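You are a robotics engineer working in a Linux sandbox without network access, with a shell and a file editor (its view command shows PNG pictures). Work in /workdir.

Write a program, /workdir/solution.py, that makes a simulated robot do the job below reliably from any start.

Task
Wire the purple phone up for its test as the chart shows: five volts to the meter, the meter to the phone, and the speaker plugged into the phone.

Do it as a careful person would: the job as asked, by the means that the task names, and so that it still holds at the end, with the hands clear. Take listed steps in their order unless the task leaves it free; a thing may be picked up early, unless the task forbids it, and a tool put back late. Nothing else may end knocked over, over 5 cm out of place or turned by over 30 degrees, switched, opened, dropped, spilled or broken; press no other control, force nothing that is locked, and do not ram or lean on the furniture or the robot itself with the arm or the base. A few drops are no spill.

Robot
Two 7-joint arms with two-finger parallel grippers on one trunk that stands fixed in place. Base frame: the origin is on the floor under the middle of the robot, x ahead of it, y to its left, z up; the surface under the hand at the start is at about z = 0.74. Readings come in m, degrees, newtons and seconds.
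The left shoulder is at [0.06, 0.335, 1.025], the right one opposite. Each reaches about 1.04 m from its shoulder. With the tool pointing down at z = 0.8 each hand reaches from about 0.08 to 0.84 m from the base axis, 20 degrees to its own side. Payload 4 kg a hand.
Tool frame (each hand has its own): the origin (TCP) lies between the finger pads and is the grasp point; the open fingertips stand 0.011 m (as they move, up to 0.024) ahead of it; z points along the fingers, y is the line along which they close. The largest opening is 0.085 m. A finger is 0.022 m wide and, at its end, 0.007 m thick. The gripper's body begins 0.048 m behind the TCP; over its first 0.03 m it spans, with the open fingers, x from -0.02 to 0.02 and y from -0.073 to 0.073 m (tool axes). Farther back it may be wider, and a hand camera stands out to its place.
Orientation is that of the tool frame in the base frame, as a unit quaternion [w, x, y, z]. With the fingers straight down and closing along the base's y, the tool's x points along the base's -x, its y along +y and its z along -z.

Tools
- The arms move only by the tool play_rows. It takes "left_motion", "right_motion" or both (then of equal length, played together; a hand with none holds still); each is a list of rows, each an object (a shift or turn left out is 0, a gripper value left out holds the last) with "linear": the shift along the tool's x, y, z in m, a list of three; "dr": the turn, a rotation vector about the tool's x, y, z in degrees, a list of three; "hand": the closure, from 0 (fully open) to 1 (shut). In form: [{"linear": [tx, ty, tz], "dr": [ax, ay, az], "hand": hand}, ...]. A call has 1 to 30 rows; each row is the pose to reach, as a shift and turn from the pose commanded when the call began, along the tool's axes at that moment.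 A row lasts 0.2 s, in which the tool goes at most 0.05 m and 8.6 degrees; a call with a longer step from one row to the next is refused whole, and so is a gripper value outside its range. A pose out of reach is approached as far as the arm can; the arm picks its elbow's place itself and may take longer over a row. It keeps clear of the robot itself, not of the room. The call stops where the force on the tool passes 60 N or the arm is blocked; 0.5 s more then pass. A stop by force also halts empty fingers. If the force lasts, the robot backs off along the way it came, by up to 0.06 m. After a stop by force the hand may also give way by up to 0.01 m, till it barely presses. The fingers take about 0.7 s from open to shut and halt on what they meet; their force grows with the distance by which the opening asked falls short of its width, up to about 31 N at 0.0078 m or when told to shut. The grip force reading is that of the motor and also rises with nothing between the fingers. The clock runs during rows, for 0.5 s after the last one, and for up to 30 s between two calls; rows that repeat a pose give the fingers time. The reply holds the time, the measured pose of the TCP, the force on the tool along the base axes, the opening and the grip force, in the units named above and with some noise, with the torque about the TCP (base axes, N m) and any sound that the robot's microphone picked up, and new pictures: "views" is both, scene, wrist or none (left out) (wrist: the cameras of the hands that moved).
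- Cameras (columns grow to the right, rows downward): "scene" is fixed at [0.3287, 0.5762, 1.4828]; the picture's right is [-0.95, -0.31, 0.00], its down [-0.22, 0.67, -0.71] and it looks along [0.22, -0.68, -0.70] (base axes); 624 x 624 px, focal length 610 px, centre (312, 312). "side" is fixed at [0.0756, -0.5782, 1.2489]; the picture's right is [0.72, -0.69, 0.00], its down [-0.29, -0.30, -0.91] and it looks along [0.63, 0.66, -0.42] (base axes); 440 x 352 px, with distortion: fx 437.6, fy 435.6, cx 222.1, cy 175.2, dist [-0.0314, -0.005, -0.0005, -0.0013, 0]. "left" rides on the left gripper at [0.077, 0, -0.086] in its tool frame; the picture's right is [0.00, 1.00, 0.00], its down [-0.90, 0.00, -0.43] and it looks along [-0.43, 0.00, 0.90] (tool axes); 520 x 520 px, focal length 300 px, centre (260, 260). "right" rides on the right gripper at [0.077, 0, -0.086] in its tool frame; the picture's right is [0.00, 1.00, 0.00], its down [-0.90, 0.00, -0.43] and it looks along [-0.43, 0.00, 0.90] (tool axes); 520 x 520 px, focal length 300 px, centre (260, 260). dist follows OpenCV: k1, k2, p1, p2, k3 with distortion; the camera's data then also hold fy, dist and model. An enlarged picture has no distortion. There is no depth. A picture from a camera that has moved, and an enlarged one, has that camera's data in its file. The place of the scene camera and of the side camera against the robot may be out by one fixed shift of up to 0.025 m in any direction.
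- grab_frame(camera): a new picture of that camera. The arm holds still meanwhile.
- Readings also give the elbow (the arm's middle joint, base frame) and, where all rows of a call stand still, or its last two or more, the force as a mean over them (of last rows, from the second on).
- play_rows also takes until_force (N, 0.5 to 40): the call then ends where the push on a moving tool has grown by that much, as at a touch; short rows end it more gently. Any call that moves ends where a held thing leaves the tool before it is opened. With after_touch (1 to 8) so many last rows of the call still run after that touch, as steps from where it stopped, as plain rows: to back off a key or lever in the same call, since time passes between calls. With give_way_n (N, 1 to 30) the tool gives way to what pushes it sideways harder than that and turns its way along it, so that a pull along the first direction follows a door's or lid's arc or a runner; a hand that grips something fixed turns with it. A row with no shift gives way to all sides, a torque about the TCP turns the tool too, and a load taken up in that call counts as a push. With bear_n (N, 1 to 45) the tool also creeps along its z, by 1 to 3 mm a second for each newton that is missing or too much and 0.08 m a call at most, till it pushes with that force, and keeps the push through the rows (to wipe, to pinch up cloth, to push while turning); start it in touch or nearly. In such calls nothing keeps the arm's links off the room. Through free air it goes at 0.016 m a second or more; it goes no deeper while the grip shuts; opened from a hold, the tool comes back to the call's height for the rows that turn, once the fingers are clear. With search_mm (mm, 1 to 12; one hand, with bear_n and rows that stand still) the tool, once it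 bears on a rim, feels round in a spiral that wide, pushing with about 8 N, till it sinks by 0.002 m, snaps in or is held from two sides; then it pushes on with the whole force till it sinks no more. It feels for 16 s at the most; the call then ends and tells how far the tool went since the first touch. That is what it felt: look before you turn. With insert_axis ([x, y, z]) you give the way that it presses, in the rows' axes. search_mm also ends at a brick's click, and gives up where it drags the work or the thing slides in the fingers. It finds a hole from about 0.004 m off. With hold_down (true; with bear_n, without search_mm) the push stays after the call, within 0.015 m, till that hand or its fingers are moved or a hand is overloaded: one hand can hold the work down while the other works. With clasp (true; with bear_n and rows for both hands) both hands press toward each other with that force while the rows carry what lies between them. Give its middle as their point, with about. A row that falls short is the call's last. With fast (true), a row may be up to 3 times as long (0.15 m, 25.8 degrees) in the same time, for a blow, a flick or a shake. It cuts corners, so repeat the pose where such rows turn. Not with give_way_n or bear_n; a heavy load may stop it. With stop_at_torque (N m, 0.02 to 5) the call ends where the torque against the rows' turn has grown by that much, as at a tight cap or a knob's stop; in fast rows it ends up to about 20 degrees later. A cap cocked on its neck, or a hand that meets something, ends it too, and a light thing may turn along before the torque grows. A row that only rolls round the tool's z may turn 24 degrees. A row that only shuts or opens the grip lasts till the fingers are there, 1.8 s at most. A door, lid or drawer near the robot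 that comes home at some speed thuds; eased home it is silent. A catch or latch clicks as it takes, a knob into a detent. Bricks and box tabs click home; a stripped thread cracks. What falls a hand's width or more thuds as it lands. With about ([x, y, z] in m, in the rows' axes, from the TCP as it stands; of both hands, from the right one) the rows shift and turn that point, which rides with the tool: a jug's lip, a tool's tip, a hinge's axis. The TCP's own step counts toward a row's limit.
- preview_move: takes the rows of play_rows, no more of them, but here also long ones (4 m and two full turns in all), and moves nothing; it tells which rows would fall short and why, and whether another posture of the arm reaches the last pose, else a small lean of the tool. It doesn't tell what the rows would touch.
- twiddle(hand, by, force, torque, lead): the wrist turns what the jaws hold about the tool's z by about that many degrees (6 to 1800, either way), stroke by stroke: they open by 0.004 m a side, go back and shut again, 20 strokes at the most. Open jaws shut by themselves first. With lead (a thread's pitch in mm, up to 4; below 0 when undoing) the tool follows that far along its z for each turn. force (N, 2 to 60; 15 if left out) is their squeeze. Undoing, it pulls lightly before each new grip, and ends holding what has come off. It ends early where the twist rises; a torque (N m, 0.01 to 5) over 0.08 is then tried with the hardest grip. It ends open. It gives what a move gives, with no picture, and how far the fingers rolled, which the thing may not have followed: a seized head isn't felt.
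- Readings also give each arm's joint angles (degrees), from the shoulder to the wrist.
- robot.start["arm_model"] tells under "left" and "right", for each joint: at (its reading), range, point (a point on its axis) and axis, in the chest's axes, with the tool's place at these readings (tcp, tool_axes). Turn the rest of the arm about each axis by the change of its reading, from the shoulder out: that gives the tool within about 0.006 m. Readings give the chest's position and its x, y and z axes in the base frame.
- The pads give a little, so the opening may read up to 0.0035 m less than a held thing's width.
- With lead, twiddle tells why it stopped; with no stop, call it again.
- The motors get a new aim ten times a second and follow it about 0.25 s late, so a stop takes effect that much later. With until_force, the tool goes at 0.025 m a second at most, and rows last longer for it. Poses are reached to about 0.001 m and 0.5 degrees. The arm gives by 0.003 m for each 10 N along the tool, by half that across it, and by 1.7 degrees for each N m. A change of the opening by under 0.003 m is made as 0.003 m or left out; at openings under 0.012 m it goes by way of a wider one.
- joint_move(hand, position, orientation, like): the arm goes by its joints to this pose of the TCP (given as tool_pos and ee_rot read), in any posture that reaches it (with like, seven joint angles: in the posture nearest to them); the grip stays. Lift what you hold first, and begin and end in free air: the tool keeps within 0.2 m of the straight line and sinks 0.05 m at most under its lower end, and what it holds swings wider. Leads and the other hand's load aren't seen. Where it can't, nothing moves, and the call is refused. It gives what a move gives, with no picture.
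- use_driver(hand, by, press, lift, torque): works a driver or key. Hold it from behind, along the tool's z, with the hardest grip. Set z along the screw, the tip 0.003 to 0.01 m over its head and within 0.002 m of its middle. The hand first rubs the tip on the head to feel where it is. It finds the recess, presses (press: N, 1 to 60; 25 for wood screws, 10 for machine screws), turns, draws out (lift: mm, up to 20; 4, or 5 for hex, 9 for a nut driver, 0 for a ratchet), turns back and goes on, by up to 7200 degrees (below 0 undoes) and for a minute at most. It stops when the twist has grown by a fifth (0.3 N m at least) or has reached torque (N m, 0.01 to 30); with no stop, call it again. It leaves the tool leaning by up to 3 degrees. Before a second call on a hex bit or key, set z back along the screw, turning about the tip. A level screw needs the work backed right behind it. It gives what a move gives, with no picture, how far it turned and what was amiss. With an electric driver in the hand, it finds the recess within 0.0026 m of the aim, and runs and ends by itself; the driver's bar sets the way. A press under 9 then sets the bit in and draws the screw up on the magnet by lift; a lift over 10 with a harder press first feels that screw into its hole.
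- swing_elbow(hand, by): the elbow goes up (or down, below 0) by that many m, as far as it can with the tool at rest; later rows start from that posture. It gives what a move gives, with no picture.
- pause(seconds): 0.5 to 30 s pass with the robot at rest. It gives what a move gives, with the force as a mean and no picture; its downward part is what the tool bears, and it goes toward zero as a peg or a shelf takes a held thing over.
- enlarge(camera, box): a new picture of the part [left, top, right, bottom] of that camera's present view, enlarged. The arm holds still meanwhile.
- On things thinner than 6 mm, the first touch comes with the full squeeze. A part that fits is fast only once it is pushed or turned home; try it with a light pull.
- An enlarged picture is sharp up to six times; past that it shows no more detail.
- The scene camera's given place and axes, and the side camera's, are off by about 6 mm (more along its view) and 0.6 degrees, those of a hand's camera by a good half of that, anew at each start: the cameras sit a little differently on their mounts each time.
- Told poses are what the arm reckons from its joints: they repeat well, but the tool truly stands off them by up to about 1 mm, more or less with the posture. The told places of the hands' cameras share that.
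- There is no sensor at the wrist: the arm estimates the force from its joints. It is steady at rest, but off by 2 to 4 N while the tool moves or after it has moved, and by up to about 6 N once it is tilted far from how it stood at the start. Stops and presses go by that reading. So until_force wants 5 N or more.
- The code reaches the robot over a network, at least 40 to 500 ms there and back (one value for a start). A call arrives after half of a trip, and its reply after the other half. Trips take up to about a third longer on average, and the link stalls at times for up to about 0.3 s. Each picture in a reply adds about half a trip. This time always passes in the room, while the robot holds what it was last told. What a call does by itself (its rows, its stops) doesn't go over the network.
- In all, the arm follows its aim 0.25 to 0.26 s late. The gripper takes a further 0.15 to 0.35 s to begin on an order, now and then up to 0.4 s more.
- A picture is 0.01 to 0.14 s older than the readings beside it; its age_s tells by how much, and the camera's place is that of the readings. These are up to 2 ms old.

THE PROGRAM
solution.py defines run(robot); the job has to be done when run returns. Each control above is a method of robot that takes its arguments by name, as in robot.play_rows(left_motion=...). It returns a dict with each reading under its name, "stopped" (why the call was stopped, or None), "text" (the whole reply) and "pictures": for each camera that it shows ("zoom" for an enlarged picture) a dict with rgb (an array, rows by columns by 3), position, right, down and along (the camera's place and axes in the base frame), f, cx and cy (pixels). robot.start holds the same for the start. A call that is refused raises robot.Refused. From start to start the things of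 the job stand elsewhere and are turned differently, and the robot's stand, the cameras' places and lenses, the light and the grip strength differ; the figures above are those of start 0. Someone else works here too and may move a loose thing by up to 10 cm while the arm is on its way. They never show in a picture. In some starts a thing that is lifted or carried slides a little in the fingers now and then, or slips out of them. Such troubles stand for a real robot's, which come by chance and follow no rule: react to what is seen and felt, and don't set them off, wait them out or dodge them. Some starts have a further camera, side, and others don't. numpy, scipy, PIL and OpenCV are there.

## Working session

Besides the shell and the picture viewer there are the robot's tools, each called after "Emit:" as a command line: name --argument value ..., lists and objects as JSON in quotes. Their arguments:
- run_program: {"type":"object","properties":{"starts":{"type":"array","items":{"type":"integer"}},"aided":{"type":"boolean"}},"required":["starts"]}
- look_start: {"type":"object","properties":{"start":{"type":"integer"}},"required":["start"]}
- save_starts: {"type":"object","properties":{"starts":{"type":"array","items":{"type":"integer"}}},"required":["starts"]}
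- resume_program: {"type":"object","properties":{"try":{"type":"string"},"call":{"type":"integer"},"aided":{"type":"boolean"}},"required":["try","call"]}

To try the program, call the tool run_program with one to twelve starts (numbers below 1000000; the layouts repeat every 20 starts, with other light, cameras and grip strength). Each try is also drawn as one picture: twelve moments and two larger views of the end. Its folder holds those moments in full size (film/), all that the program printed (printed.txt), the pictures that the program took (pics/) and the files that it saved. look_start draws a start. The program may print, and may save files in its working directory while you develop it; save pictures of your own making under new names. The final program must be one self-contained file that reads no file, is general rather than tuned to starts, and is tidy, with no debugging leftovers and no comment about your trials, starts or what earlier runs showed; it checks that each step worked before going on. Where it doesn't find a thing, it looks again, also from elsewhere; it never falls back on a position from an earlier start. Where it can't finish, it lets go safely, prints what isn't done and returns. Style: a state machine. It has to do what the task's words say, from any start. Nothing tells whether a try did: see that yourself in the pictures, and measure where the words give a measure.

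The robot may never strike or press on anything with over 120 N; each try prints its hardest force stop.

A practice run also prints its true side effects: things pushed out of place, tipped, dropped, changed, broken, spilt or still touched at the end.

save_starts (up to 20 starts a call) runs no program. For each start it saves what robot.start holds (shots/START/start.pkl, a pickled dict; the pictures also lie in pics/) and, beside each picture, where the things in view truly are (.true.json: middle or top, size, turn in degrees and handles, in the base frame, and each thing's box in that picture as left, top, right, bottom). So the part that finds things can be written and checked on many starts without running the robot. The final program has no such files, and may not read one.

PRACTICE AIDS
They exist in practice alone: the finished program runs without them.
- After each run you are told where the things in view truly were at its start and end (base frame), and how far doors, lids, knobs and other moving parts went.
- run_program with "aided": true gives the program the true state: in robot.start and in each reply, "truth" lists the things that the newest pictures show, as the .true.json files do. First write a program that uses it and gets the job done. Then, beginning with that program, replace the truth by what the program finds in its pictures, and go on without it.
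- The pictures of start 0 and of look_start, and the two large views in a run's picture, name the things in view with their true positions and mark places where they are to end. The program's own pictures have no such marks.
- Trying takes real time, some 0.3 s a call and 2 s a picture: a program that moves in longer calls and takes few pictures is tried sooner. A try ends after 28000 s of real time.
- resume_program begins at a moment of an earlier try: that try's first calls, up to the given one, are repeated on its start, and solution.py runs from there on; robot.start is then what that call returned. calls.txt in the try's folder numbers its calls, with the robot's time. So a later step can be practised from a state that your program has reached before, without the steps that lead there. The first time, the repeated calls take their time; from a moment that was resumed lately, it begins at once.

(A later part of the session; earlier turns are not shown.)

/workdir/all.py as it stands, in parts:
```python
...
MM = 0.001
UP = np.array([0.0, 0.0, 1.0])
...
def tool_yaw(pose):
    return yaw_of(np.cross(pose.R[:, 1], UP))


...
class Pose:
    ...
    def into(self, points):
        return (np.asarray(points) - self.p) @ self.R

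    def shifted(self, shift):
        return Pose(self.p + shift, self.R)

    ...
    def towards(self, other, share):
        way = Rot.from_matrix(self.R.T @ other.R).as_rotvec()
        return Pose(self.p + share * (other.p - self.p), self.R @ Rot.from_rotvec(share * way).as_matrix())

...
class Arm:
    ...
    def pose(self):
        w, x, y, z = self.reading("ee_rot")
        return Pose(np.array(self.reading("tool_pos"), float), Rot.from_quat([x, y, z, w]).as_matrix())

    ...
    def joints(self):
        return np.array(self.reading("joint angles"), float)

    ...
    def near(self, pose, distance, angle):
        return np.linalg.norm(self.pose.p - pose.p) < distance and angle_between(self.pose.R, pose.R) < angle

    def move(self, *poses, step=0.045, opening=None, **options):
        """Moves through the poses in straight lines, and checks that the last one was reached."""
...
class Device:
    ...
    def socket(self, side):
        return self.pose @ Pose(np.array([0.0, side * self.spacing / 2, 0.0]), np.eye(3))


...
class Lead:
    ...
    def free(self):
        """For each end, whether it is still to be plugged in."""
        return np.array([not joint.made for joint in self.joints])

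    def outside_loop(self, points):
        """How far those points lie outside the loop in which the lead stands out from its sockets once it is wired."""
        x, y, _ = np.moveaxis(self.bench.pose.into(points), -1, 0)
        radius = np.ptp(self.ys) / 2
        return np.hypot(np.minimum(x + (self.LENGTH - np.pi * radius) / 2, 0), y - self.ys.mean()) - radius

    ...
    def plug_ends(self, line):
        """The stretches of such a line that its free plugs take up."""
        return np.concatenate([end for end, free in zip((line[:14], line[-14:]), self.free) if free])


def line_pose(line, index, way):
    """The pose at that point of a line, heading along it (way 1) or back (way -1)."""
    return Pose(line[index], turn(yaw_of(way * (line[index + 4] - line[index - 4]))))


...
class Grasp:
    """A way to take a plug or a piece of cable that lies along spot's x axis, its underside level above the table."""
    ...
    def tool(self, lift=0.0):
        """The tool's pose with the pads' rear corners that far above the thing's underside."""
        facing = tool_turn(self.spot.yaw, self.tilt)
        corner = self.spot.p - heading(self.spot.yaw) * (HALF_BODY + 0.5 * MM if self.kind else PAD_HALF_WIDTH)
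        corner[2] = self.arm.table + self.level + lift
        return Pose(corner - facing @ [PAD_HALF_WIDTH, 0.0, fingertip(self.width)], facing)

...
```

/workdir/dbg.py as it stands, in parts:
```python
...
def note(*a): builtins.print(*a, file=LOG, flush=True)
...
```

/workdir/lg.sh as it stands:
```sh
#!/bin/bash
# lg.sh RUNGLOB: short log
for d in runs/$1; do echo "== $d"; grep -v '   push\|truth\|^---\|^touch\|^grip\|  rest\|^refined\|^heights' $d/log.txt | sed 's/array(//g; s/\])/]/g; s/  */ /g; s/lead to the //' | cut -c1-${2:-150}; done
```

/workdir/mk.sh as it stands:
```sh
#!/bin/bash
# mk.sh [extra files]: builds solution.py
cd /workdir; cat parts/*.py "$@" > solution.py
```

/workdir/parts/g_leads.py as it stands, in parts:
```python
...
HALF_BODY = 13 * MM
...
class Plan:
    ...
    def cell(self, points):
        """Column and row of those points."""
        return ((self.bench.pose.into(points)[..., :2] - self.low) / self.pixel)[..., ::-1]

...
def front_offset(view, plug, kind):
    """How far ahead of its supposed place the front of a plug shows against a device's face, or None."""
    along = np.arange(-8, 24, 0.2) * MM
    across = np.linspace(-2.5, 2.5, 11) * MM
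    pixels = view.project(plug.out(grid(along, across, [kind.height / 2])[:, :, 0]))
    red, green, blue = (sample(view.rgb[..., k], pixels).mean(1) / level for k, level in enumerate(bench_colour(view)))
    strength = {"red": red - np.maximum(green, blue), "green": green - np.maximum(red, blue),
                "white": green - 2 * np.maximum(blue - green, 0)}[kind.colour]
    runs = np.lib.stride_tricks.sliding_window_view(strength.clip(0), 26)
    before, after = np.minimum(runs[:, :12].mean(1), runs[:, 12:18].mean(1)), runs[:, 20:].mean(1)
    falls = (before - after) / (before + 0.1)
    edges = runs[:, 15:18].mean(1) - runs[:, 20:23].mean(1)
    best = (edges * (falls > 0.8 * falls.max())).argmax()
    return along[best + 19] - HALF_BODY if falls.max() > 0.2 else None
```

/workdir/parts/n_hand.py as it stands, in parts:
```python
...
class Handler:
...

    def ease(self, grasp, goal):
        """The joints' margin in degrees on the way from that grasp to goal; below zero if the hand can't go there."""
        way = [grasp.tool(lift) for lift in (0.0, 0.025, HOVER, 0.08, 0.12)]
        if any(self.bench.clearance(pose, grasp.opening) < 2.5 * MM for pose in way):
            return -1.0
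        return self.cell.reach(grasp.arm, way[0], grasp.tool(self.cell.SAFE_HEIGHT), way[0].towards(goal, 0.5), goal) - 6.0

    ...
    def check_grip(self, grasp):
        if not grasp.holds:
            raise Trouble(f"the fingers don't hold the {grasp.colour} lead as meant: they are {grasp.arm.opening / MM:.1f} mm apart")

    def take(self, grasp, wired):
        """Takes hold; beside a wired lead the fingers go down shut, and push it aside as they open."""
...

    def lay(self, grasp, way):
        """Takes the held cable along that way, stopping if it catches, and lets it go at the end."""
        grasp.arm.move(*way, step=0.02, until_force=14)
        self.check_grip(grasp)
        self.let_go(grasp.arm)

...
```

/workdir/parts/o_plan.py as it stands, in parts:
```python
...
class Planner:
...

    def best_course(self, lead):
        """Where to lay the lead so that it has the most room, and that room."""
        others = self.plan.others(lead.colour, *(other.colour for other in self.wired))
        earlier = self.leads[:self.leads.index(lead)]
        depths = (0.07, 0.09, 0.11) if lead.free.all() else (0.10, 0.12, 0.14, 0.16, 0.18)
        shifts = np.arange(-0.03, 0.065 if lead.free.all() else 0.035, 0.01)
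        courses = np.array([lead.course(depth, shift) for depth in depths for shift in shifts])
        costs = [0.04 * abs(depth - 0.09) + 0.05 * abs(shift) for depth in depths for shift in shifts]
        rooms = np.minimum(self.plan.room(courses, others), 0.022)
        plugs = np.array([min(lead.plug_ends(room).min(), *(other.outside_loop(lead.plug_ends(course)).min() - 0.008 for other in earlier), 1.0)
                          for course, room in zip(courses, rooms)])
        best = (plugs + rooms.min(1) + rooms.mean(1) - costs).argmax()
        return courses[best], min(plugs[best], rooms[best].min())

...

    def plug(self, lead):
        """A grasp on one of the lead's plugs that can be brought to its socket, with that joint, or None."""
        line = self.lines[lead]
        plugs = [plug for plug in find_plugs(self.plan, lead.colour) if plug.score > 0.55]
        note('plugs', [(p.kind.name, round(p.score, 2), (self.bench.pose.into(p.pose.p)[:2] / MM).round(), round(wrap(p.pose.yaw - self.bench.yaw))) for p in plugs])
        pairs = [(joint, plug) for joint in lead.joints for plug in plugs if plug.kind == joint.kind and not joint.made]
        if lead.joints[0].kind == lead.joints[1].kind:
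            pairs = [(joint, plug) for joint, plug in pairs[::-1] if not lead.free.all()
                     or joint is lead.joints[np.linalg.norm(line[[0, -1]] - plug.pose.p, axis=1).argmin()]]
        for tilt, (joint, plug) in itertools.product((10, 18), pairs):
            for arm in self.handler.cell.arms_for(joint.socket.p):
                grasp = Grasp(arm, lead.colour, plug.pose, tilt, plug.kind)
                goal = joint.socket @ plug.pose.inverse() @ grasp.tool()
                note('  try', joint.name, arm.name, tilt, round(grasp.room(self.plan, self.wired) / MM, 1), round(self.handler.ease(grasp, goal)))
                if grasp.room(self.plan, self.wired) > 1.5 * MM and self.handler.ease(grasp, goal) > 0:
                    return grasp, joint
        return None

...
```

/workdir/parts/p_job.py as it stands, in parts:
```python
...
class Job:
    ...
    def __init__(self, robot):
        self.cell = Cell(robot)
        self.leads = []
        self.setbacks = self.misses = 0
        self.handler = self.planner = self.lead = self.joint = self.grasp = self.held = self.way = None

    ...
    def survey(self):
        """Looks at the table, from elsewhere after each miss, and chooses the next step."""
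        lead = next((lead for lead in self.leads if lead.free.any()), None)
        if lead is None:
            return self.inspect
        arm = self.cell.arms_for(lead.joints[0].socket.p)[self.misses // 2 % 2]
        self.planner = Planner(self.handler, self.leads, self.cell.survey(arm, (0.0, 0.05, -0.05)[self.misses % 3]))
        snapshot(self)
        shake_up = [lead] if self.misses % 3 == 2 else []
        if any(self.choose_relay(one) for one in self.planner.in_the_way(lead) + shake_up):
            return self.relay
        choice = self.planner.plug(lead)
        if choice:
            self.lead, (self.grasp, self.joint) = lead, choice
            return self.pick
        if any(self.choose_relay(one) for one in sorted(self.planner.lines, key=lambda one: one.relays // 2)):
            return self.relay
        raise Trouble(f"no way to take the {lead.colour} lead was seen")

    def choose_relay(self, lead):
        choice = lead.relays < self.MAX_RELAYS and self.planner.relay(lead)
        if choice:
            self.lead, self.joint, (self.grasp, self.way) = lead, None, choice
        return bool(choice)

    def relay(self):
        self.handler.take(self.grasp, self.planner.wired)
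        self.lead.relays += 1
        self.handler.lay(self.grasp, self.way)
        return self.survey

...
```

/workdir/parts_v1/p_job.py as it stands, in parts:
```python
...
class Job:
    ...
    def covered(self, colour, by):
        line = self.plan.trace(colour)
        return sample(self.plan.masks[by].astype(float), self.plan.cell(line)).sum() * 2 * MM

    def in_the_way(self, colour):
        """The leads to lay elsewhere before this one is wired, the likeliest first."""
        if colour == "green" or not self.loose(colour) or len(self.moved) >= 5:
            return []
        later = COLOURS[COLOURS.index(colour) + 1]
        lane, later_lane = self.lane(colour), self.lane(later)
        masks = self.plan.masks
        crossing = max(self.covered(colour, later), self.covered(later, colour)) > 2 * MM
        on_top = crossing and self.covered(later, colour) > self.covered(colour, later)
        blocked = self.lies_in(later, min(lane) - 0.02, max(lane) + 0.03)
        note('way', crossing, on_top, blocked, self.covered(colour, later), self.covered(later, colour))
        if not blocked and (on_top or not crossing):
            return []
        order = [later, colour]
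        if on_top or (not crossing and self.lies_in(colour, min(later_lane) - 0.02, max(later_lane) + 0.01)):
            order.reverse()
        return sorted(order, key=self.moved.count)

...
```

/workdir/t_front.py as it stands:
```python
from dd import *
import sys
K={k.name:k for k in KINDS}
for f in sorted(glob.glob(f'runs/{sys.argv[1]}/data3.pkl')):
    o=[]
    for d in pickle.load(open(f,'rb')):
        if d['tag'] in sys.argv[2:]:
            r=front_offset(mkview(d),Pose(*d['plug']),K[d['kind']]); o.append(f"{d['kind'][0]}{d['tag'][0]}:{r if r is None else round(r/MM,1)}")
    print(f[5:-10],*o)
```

View /workdir/v/a.png

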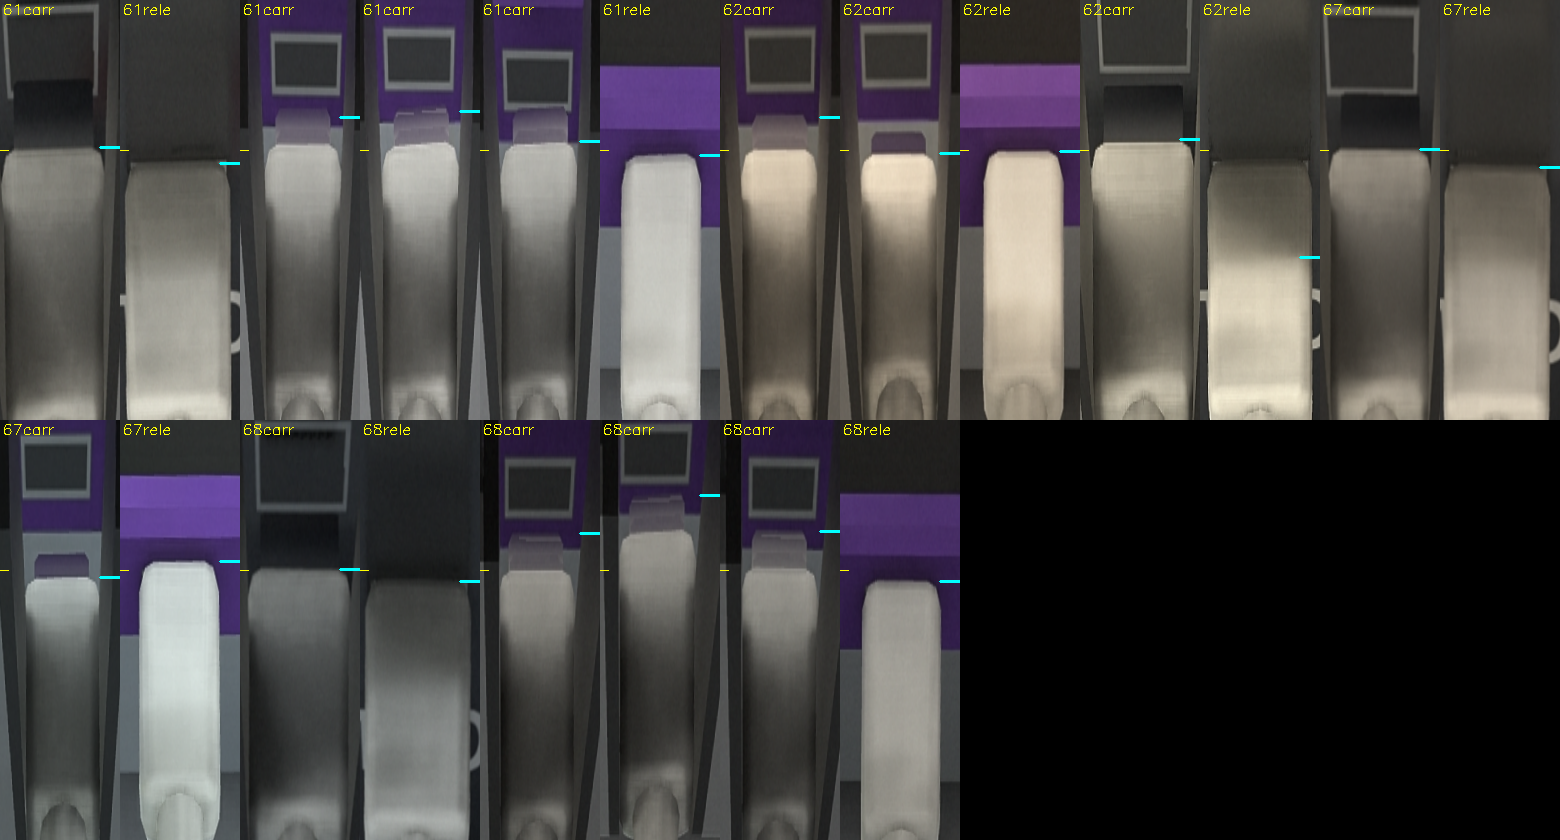

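```bash
cd /workdir && python3 - <<'E'
def sub(f,a,b,n=1):
    s=open(f).read(); assert a in s,(f,a); open(f,'w').write(s.replace(a,b,n))
s=open('/workdir/parts/g_leads.py').read()
i=s.index('    runs = np.lib.stride')
s=s[:i]+'''    runs = np.lib.stride_tricks.sliding_window_view(np.log(strength.clip(0) + 0.06), 21)
    sharp, broad = runs[:, 7:9].mean(1) - runs[:, 12:14].mean(1), runs[:, :3].mean(1) - runs[:, 18:].mean(1)
    edges = np.flatnonzero((sharp > max(0.1, 0.25 * sharp.max())) & (sharp > 0.5 * broad) & (broad > 0.1)
                           & (sharp == ndimage.maximum_filter1d(sharp, 9)) & (runs[:, :9].min(1) > np.log(0.11)))
    return along[edges[0] + 10] - HALF_BODY if len(edges) else None
'''
s=s.replace("along = np.arange(-8, 24, 0.2) * MM","along = np.arange(-3, 26, 0.2) * MM")
open('/workdir/parts/g_leads.py','w').write(s)

s=open('parts/o_plan.py').read()
i=s.index('    def in_the_way(self'); j=s.index('    def plug(self')
s=s[:i]+'''    def worth_moving(self, leads):
        """Those leads, with the ones first that have a free course to go to and don't lie on it yet."""
        def drawback(lead):
            course, room = self.best_course(lead)
            ends = [lead.plug_ends(line)[[0, -1], :2] for line in (course, self.lines[lead])]
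            return (room < 6 * MM) + (np.abs(ends[0] - ends[1]).max() < 0.02) + 0.3 * lead.relays

        return sorted((lead for lead in leads if len(self.lines[lead]) >= 50), key=drawback)

    def in_the_way(self, lead):
        """The leads to lay elsewhere before this one is wired, the likeliest first."""
        for later in self.leads[self.leads.index(lead) + 1:]:
            if not lead.free.all() or len(self.lines[later]) < 50 or lead.relays + later.relays >= 5:
                continue
            under, over = self.covered(lead, later), self.covered(later, lead)
            blocked = lead.outside_loop(later.plug_ends(self.lines[later])).min() < 0.016
            note('way', lead.colour, later.colour, round(under / MM, 1), round(over / MM, 1), blocked)
            if blocked or under > max(over, 1.5 * MM):
                return self.worth_moving([lead, later] if over > max(under, 1.5 * MM) else [later, lead])
        return []

    def relay(self, lead):
        """A grasp on the lead's cable, the way to lift it and the way to lay it on its best course, or None."""
        line, course = self.lines[lead], self.best_course(lead)[0]
        if lead.free.all():
            places = [(index, index * len(course) // len(line)) for index in range(26, len(line) - 26, 3)]
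            places.sort(key=lambda place: abs(place[0] - len(line) / 2))
        else:
            places = [(index, index) if lead.free[0] else (len(line) - index, len(course) - index)
                      for index in range(29, min(len(line) - 26, 85), 3)]
        for index, target in places:
            options = []
            for way, tilt, arm in itertools.product((1, -1), (0, 20), self.handler.cell.arms):
                grasp = Grasp(arm, lead.colour, line_pose(line, index, way), tilt)
                if grasp.room(self.plan, self.wired) > 2.5 * MM:
                    laying = self.laying(lead, Grasp(arm, lead.colour, line_pose(course, target, way), tilt), course, target)
                    options.append((min(self.handler.ease(grasp, laying[0], laying[-1]), 25) - 0.2 * tilt, grasp, laying))
            ease, grasp, laying = max(options, key=lambda option: option[0], default=(-1, None, None))
            if ease > 0:
                note('relay', lead.colour, index, len(line), grasp.arm.name, grasp.tilt, round(ease), *((self.bench.pose.into(p.p)[:2] / MM).round() for p in (grasp.spot, laying[-1])), round(tool_yaw(grasp.tool())), round(tool_yaw(laying[-1])))
                return grasp, self.lifting(lead, grasp, index, laying[0].p[2]), laying
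        return None

    def lifting(self, lead, grasp, index, top):
        """The hand's way out from the devices and the wired leads, and up till the free ends hang."""
        start, line = grasp.tool(), self.lines[lead]
        ends = lead.plug_ends(line)
        under_loop = any(other.outside_loop(ends).min() < 0 for other in self.wired)
        away = np.clip(self.bench.pose.into(ends)[:, 0].max() + (0.12 if under_loop else 0.04), 0.0, 0.08)
        if not lead.free.all():
            anchor, tether = lead.joints[lead.free.argmin()].socket.p, 2 * MM * (len(line) - index if lead.free[0] else index)
            while away > 0 and np.linalg.norm(grasp.spot.p + away * self.handler.back - anchor) > 0.92 * tether:
                away = max(away - 5 * MM, 0.0)
        out = start.shifted(away * self.handler.back + UP * 0.015)
        return [out, out.shifted(UP * (top - out.p[2]))]

    @staticmethod
    def laying(lead, goal, course, target):
        """The hand's way down to goal, drawn along the course so that the hanging ends settle on it."""
        ends = [end for end, free in zip((course[target::-1], course[target:]), lead.free) if free]
        longest = max(len(end) for end in ends)
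        ends = [end for end in ends if len(end) > 0.55 * longest]
        way = []
        for share in (1.0, 0.7, 0.4, 0.15, 0.0):
            over = np.mean([end[min(int(0.95 * share * longest), len(end) - 1)] for end in ends], axis=0)
            way.append(goal.tool(2 * MM).shifted(over - course[target] + UP * share * longest * 2 * MM))
        return [way[0].shifted(UP * 0.025)] + way

'''+s[j:]
open('parts/o_plan.py','w').write(s)
sub('parts/n_hand.py','''    def ease(self, grasp, goal):
        """The joints' margin in degrees on the way from that grasp to goal; below zero if the hand can't go there."""''','''    def ease(self, grasp, *goals):
        """The joints' margin in degrees from that grasp through those poses; below zero if the hand can't go there."""''')
sub('parts/n_hand.py','way[0].towards(goal, 0.5), goal) - 6.0','way[0].towards(goals[0], 0.5), *goals) - 6.0')
sub('parts/n_hand.py','''    def lay(self, grasp, way):
        """Takes the held cable along that way, stopping if it catches, and lets it go at the end."""
        grasp.arm.move(*way, step=0.02, until_force=14)
        self.check_grip(grasp)
''','''    def lay(self, grasp, lifting, laying):
        """Lifts the held cable, stopping if it catches, and lays it down elsewhere."""
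        grasp.arm.move(*lifting, step=0.02, until_force=14)
        grasp.arm.move(laying[0], step=0.025)
        self.check_grip(grasp)
        grasp.arm.move(*laying[1:], step=0.015)
''')
f='parts/p_job.py'
sub(f,'''        shake_up = [lead] if self.misses % 3 == 2 else []
        if any(self.choose_relay(one) for one in self.planner.in_the_way(lead) + shake_up):
''','''        shake_up = self.planner.worth_moving([lead]) if self.failed_picks >= 3 else []
        if any(self.choose_relay(one) for one in self.planner.in_the_way(lead) + shake_up):
''')
sub(f,'''sorted(self.planner.lines, key=lambda one: one.relays // 2)''','''self.planner.worth_moving(self.planner.near(lead))''')
sub(f,'self.setbacks = self.misses = 0','self.setbacks = self.misses = self.failed_picks = 0')
sub(f,'self.held = self.way = None','self.held = self.ways = None')
sub(f,'self.lead, self.joint, (self.grasp, self.way) = lead, None, choice','self.lead, self.joint, (self.grasp, *self.ways) = lead, None, choice')
sub(f,'''        self.handler.take(self.grasp, self.planner.wired)
        self.lead.relays += 1
        self.handler.lay(self.grasp, self.way)
''','''        self.failed_picks = 0
        self.handler.take(self.grasp, self.planner.wired)
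        self.lead.relays += 1
        self.handler.lay(self.grasp, *self.ways)
''')
sub(f,'''        self.handler.take(self.grasp, self.planner.wired)
        self.held''','''        self.failed_picks += 1
        self.handler.take(self.grasp, self.planner.wired)
        self.failed_picks = 0
        self.held''')
sub(f,'self.failed_picks >= 3','self.failed_picks >= 2')
sub('parts/o_plan.py','''    def best_course(self''','''    def near(self, lead):
        """The lead itself, and the unwired ones that lie near it or on its course."""
        places = np.concatenate([self.lines[lead], self.best_course(lead)[0]])
        return [lead] + [other for other in self.lines
                         if other is not lead and self.plan.room(places, self.plan.masks[other.colour]).min() < 0.015]

    def best_course(self''')
E
python3 t_front.py '01[56]*' near released;  python3 t_front.py '016*' carried; ./mk.sh dbg.py
```

```text
015_start60 bn:0.0 br:-1.4 bn:-0.6 br:-1.0 wn:0.4 wr:-1.6 nn:0.4 nr:-1.0 jn:1.0 jr:-1.0
015_start65 bn:0.0 br:-10.6 bn:-0.4 br:-2.0 nn:-0.8 nr:-1.0 wn:-0.2 wr:-0.2
015_start68
016_start61 br:-0.6 br:-1.2 wr:-1.4 nr:-0.6 jr:-1.0
016_start62 br:-10.4 br:-1.8 nr:-0.2 wr:-1.4 jr:-0.8
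016_start67 br:-2.4 br:-0.6 wr:-1.8 nr:0.6 jr:0.0
016_start68 br:-1.4 br:-1.2 wr:-1.2 nr:-1.2 jr:-0.6
016_start61 bc:0.0 bc:0.6 wc:0.2 nc:0.8 nc:0.8 nc:0.8 jc:1.0
016_start62 bc:-0.4 bc:0.4 nc:0.2 nc:-0.2 wc:1.0 jc:0.0
016_start67 bc:0.4 bc:1.4 wc:0.0 nc:-0.6 jc:-0.6
016_start68 bc:0.4 bc:-0.4 wc:0.0 nc:0.2 nc:4.0 nc:10.8 jc:-0.4
```

```bash
cd /workdir && python3 - <<'E'
s=open('/workdir/parts/g_leads.py').read()
i=s.index('    edges = np.flatnonzero((sharp')
s=s[:i]+'''    edges = ((sharp > max(0.09, 0.15 * sharp.max())) & (sharp > 0.4 * broad) & (broad > 0.1)
             & (sharp == ndimage.maximum_filter1d(sharp, 9)) & (runs[:, :9].min(1) > np.log(0.11)))
    return min(along[10:-10][edges] - HALF_BODY, key=abs, default=None)
'''
open('/workdir/parts/g_leads.py','w').write(s)
E
python3 t_front.py '01[56]*' near released;  python3 t_front.py '016*' carried; ./mk.sh dbg.py; ./lg.sh '016_start6[78]' 130 | grep -v 'way.*0.0 0.0 False\|gap\|slid' | head -50;  grep -h -B1 'True$' runs/016*/log.txt | grep 'push.*False' | awk '{printf "%s ", $3}'; grep -h '^grip' runs/016*/log.txt | awk '{printf "%s ", $3}'
```

```text
015_start60 bn:0.0 br:-1.4 bn:-0.6 br:-1.0 wn:0.4 wr:-1.6 nn:0.4 nr:-1.0 jn:1.0 jr:-1.0
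015_start65 bn:0.0 br:-1.6 bn:-0.4 br:-2.0 nn:-0.8 nr:-1.0 wn:-0.2 wr:-0.2
015_start68
016_start61 br:-0.6 br:-1.2 wr:-1.4 nr:-0.6 jr:-1.0
016_start62 br:-1.2 br:-1.8 nr:-0.2 wr:-1.4 jr:-0.8
016_start67 br:-2.4 br:-0.6 wr:-1.8 nr:0.6 jr:0.0
016_start68 br:-1.4 br:-1.2 wr:-1.2 nr:-1.2 jr:-0.6
016_start61 bc:0.0 bc:0.6 wc:0.2 nc:0.8 nc:0.8 nc:0.8 jc:1.0
016_start62 bc:-0.4 bc:0.4 nc:0.2 nc:-0.2 wc:1.0 jc:0.0
016_start67 bc:0.4 bc:1.4 wc:0.0 nc:-0.6 jc:-0.6
016_start68 bc:0.4 bc:-0.4 wc:0.0 nc:0.2 nc:4.0 nc:0.4 jc:-0.4
== runs/016_start67
plugs [('barrel', 0.87, [-90., 75.], 32), ('barrel', 0.83, [-143., 160.], 34)]
 try red meter's IN left 10 4.2 33
plugs [('barrel', 0.86, [-137., 160.], 62)]
 try red supply's 5 V left 10 4.0 32
way white green 3.7 0.0 False
relay green 35 171 left 0 1 [-135. -172.] [-196. -198.] 16 79
plugs [('wide', 0.93, [ -11., -100.], 19), ('narrow', 0.64, [ 24., -200.], 16)]
 try white meter's OUT left 10 4.2 -1
 try white meter's OUT right 10 4.2 -1
 try white phone's USB right 10 4.8 -1
 try white phone's USB left 10 4.8 -1
 try white meter's OUT left 18 4.2 -1
 try white meter's OUT right 18 4.2 -1
 try white phone's USB right 18 4.8 -1
 try white phone's USB left 18 4.8 -1
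relay white 74 160 right 0 25 [-115. -172.] [-240. -46.] -84 -92
plugs [('wide', 0.86, [-129., -7.], 3), ('narrow', 0.8, [-129., -153.], -15)]
 try white meter's OUT left 10 4.2 36
plugs [('narrow', 0.82, [-131., -163.], -52)]
 try white phone's USB right 10 4.8 34
swivel 68.33219221038114
plugs [('jack', 0.85, [-167., -149.], 55)]
 try speaker's phone's jack right 10 4.4 -21
 try speaker's phone's jack left 10 4.4 -7
 try speaker's phone's jack right 18 4.4 -24
 try speaker's phone's jack left 18 4.4 -7
relay green 29 171 right 0 25 [-194. -187.] [-156. -173.] -112 -133
plugs [('jack', 0.84, [-118., -148.], 31)]
 try speaker's phone's jack right 10 4.2 4
== runs/016_start68
swivel 70.94040673098864
way red white 0.0 0.0 True
relay white 83 167 left 0 25 [-218. 13.] [-222. -78.] 68 79
way red white 0.0 0.0 True
relay red 80 160 left 0 25 [-178. 113.] [-226. 100.] 106 79
way red white 0.0 0.0 True
relay white 83 166 right 0 25 [-226. -72.] [-222. -78.] -97 -101
plugs [('barrel', 0.89, [-115., 65.], 12), ('barrel', 0.78, [-115., 177.], 17)]
 try red meter's IN left 10 4.0 25
plugs [('barrel', 0.84, [-112., 171.], 54)]
 try red supply's 5 V left 10 4.1 19
plugs [('narrow', 0.92, [-111., -126.], 11), ('wide', 0.88, [-105., -0.], 16)]
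 try white meter's OUT left 10 4.2 27
plugs [('narrow', 0.88, [-102., -135.], -26)]
 try white phone's USB right 10 3.5 31
SETBACK the narrow plug doesn't sit in the fingers as it was taken
plugs [('narrow', 0.94, [ -68., -120.], -7)]
 try white phone's USB right 10 4.3 33
SETBACK the narrow plug doesn't sit in the fingers as it was taken
27.9 23.3 9.6 9.8 15.6 21.5 18.5 18.8 10.0 17.8 18.4 14.8 10.4 20.3 21.1 15.5 15.5 15.4 9.2 10.4 26.9 26.8 26.5 26.9 26.4 27.0 27.0 26.8 26.7 27.3 26.9 27.1 27.0 26.7 27.2 26.9 27.8 26.8 25.0 25.1 24.5 24.9 24.5 24.9 24.9 25.0 25.0 24.9 25.4 25.0 25.4 24.8 44.0 43.8 43.6 43.9 43.8 43.7 43.4 43.7 24.8 24.7 24.6 25.2 24.9 24.7 25.0 25.0 24.9 24.6 24.2 24.9 24.3 24.6 24.3 24.8 25.1 24.8 
```

Emit:
run_program --starts '[61,62,63,64,66,69]' --aided true

```text
start 61: the program ran to its end; ended at 354 s after 252 calls; force stops 0; side effects: none; picture: runs/018_start61/film.png
truly, at the start (base frame, m): red lead middle [0.482, 0.136, 0.746]; red barrel plug middle [0.573, 0.147, 0.745], turned -115.0 degrees; red barrel plug middle [0.53, 0.056, 0.745], turned -115.0 degrees; white lead middle [0.378, 0.154, 0.742]; wide white plug middle [0.471, 0.177, 0.744], turned -109.0 degrees; narrow white plug middle [0.435, 0.078, 0.744], turned -109.0 degrees; green lead middle [0.447, -0.164, 0.743]; green jack plug middle [0.499, -0.118, 0.745], turned -94.0 degrees; yellow foam pad middle [0.376, -0.35, 0.744], turned -87.0 degrees; silver pressure plate middle [0.541, -0.347, 0.745], turned -89.0 degrees; green rubber bed middle [0.377, -0.444, 0.744], turned -91.0 degrees
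truly, at the end (base frame, m): red lead middle [0.463, 0.153, 0.777]; red barrel plug middle [0.54, 0.199, 0.782], turned -89.0 degrees; red barrel plug middle [0.541, 0.107, 0.782], turned -89.0 degrees; white lead middle [0.463, 0.003, 0.775]; wide white plug middle [0.541, 0.059, 0.782], turned -89.0 degrees; narrow white plug middle [0.542, -0.05, 0.782], turned -89.0 degrees; green lead middle [0.469, -0.134, 0.756]; green jack plug middle [0.546, -0.08, 0.782], turned -89.0 degrees; yellow foam pad middle [0.376, -0.35, 0.744], turned -87.0 degrees; green rubber bed middle [0.377, -0.444, 0.744], turned -91.0 degrees; silver pressure plate middle [0.541, -0.347, 0.745], turned -89.0 degrees; gold phone body middle [0.542, -0.442, 0.744], turned -88.0 degrees; screen press middle [0.468, -0.563, 0.775], turned -89.0 degrees
Setback: the wide plug doesn't sit in the fingers as it was taken.
All five plugs are home.

start 62: the program ran to its end; ended at 303 s after 238 calls; force stops 0; side effects: none; picture: runs/018_start62/film.png
truly, at the start (base frame, m): red lead middle [0.476, 0.094, 0.742]; red barrel plug middle [0.568, 0.098, 0.745], turned -122.0 degrees; red barrel plug middle [0.517, 0.011, 0.745], turned -118.0 degrees; white lead middle [0.482, 0.084, 0.744]; wide white plug middle [0.525, 0.181, 0.745], turned -54.0 degrees; narrow white plug middle [0.579, 0.049, 0.744], turned -75.0 degrees; green lead middle [0.551, -0.156, 0.743]; green jack plug middle [0.605, -0.096, 0.745], turned -97.0 degrees; yellow foam pad middle [0.465, -0.352, 0.744], turned -91.0 degrees; silver pressure plate middle [0.63, -0.361, 0.745], turned -93.0 degrees
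truly, at the end (base frame, m): red lead middle [0.587, 0.142, 0.773]; red barrel plug middle [0.666, 0.184, 0.782], turned -93.0 degrees; red barrel plug middle [0.661, 0.092, 0.782], turned -93.0 degrees; white lead middle [0.578, -0.006, 0.77]; wide white plug middle [0.659, 0.044, 0.782], turned -93.0 degrees; narrow white plug middle [0.651, -0.065, 0.782], turned -93.0 degrees; green lead middle [0.573, -0.146, 0.756]; green jack plug middle [0.654, -0.095, 0.782], turned -93.0 degrees; yellow foam pad middle [0.465, -0.352, 0.744], turned -91.0 degrees; green rubber bed middle [0.46, -0.447, 0.744], turned -95.0 degrees; screen press middle [0.543, -0.572, 0.775], turned -93.0 degrees; silver pressure plate middle [0.63, -0.361, 0.745], turned -93.0 degrees; gold phone body middle [0.625, -0.456, 0.744], turned -92.0 degrees
All five plugs are home.

start 63: the program ran to its end; ended at 437 s after 287 calls; force stops 0; side effects: none; picture: runs/018_start63/film.png
truly, at the start (base frame, m): red lead middle [0.59, 0.242, 0.742]; red barrel plug middle [0.678, 0.27, 0.745], turned -106.0 degrees; red barrel plug middle [0.652, 0.173, 0.745], turned -106.0 degrees; white lead middle [0.567, 0.074, 0.742]; wide white plug middle [0.663, 0.076, 0.744], turned -122.0 degrees; narrow white plug middle [0.606, -0.012, 0.744], turned -122.0 degrees; green lead middle [0.527, -0.161, 0.743]; green jack plug middle [0.555, -0.095, 0.745], turned -96.0 degrees; yellow foam pad middle [0.442, -0.337, 0.744], turned -97.0 degrees
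truly, at the end (base frame, m): red lead middle [0.609, 0.144, 0.773]; red barrel plug middle [0.693, 0.178, 0.782], turned -98.0 degrees; red barrel plug middle [0.679, 0.087, 0.782], turned -98.0 degrees; white lead middle [0.586, -0.003, 0.774]; wide white plug middle [0.672, 0.039, 0.782], turned -99.0 degrees; narrow white plug middle [0.654, -0.068, 0.782], turned -98.0 degrees; green lead middle [0.568, -0.142, 0.757]; green jack plug middle [0.654, -0.098, 0.782], turned -99.0 degrees; green rubber bed middle [0.428, -0.431, 0.744], turned -101.0 degrees; yellow foam pad middle [0.442, -0.337, 0.744], turned -97.0 degrees; screen press middle [0.499, -0.563, 0.775], turned -99.0 degrees; gold phone body middle [0.591, -0.455, 0.744], turned -98.0 degrees; silver pressure plate middle [0.605, -0.361, 0.745], turned -99.0 degrees
All five plugs are home.

start 64: the program ran to its end; ended at 416 s after 285 calls; force stops 0; side effects: none; picture: runs/018_start64/film.png
truly, at the start (base frame, m): red lead middle [0.416, 0.161, 0.742]; red barrel plug middle [0.508, 0.162, 0.745], turned -123.0 degrees; red barrel plug middle [0.454, 0.077, 0.745], turned -123.0 degrees; white lead middle [0.495, -0.113, 0.746]; wide white plug middle [0.587, -0.091, 0.744], turned -109.0 degrees; narrow white plug middle [0.552, -0.19, 0.744], turned -109.0 degrees; green lead middle [0.437, -0.223, 0.743]; green jack plug middle [0.467, -0.152, 0.745], turned -101.0 degrees; yellow foam pad middle [0.347, -0.413, 0.744], turned -96.0 degrees; silver pressure plate middle [0.511, -0.438, 0.745], turned -98.0 degrees
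truly, at the end (base frame, m): red lead middle [0.514, 0.067, 0.774]; red barrel plug middle [0.598, 0.101, 0.782], turned -99.0 degrees; red barrel plug middle [0.584, 0.01, 0.782], turned -98.0 degrees; white lead middle [0.49, -0.078, 0.777]; wide white plug middle [0.577, -0.037, 0.782], turned -98.0 degrees; narrow white plug middle [0.56, -0.145, 0.782], turned -99.0 degrees; green lead middle [0.474, -0.218, 0.757]; green jack plug middle [0.559, -0.175, 0.782], turned -99.0 degrees; yellow foam pad middle [0.347, -0.413, 0.744], turned -96.0 degrees; green rubber bed middle [0.333, -0.507, 0.744], turned -100.0 degrees; silver pressure plate middle [0.511, -0.438, 0.745], turned -98.0 degrees; gold phone body middle [0.497, -0.532, 0.744], turned -97.0 degrees; screen press middle [0.405, -0.639, 0.775], turned -98.0 degrees
All five plugs are home.

start 66: the program ran to its end; ended at 319 s after 212 calls; force stops 0; side effects: none; picture: runs/018_start66/film.png
truly, at the start (base frame, m): red lead middle [0.442, 0.212, 0.742]; red barrel plug middle [0.511, 0.275, 0.745], turned -81.0 degrees; red barrel plug middle [0.527, 0.176, 0.745], turned -80.0 degrees; white lead middle [0.357, 0.088, 0.742]; wide white plug middle [0.403, 0.171, 0.745], turned -64.0 degrees; narrow white plug middle [0.451, 0.076, 0.744], turned -63.0 degrees; green lead middle [0.479, -0.134, 0.743]; green jack plug middle [0.508, -0.052, 0.745], turned -74.0 degrees
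truly, at the end (base frame, m): red lead middle [0.461, 0.168, 0.773]; red barrel plug middle [0.531, 0.224, 0.782], turned -82.0 degrees; red barrel plug middle [0.544, 0.133, 0.782], turned -82.0 degrees; white lead middle [0.48, 0.02, 0.774]; wide white plug middle [0.55, 0.085, 0.782], turned -82.0 degrees; narrow white plug middle [0.564, -0.022, 0.782], turned -82.0 degrees; green lead middle [0.503, -0.117, 0.756]; green jack plug middle [0.572, -0.052, 0.782], turned -82.0 degrees; yellow foam pad middle [0.437, -0.34, 0.744], turned -80.0 degrees; green rubber bed middle [0.45, -0.434, 0.744], turned -84.0 degrees; screen press middle [0.556, -0.541, 0.775], turned -82.0 degrees; silver pressure plate middle [0.6, -0.317, 0.745], turned -82.0 degrees; gold phone body middle [0.614, -0.411, 0.744], turned -81.0 degrees
All five plugs are home.

start 69: the program ran to its end; ended at 302 s after 239 calls; force stops 0; side effects: none; picture: runs/018_start69/film.png
truly, at the start (base frame, m): red lead middle [0.441, 0.023, 0.742]; red barrel plug middle [0.491, 0.1, 0.745], turned -66.0 degrees; red barrel plug middle [0.532, 0.009, 0.745], turned -66.0 degrees; white lead middle [0.355, 0.013, 0.743]; wide white plug middle [0.445, 0.047, 0.745], turned -102.0 degrees; narrow white plug middle [0.421, -0.055, 0.744], turned -103.0 degrees; green lead middle [0.433, -0.174, 0.743]; green jack plug middle [0.447, -0.104, 0.745], turned -88.0 degrees; yellow foam pad middle [0.382, -0.364, 0.744], turned -86.0 degrees; silver pressure plate middle [0.546, -0.358, 0.745], turned -88.0 degrees
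truly, at the end (base frame, m): red lead middle [0.458, 0.139, 0.773]; red barrel plug middle [0.534, 0.188, 0.782], turned -88.0 degrees; red barrel plug middle [0.537, 0.096, 0.782], turned -88.0 degrees; white lead middle [0.461, -0.01, 0.774]; wide white plug middle [0.539, 0.048, 0.782], turned -88.0 degrees; narrow white plug middle [0.541, -0.061, 0.782], turned -88.0 degrees; green lead middle [0.47, -0.15, 0.756]; green jack plug middle [0.546, -0.091, 0.782], turned -88.0 degrees; yellow foam pad middle [0.382, -0.364, 0.744], turned -86.0 degrees; green rubber bed middle [0.385, -0.459, 0.744], turned -90.0 degrees; silver pressure plate middle [0.546, -0.358, 0.745], turned -88.0 degrees; gold phone body middle [0.55, -0.453, 0.744], turned -87.0 degrees; screen press middle [0.479, -0.576, 0.775], turned -88.0 degrees
All five plugs are home.
```

```bash
cd /workdir && ls && wc -l parts/*.py dbg.py solution.py && cat mk.sh lg.sh
```

```text
all.py
base.py
dbg.py
dd.py
dev.py
exp1.py
exp2.py
exp3.py
exp4.py
exp5.py
geo.py
lg.sh
log.txt
mk.sh
parts
parts_v1
pics
runs
shots
show.py
solution.py
sp.py
start0
t_cal.py
t_cal2.py
t_front.py
t_lead.py
t_pad.py
t_prof.py
t_sock.py
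t_top.py
t_white.py
v
   196 parts/a_base.py
   129 parts/b_arm.py
    39 parts/c_colour.py
    93 parts/d_calib.py
   103 parts/e_sockets.py
    76 parts/f_bench.py
   223 parts/g_leads.py
    66 parts/j_course.py
    63 parts/k_grasp.py
   126 parts/m_cell.py
   176 parts/n_hand.py
   128 parts/o_plan.py
   161 parts/p_job.py
    31 dbg.py
  1610 solution.py
  3220 total
#!/bin/bash
# mk.sh [extra files]: builds solution.py
cd /workdir; cat parts/*.py "$@" > solution.py
#!/bin/bash
# lg.sh RUNGLOB: short log
for d in runs/$1; do echo "== $d"; grep -v '   push\|truth\|^---\|^touch\|^grip\|  rest\|^refined\|^heights' $d/log.txt | sed 's/array(//g; s/\])/]/g; s/  */ /g; s/lead to the //' | cut -c1-${2:-150}; done
```

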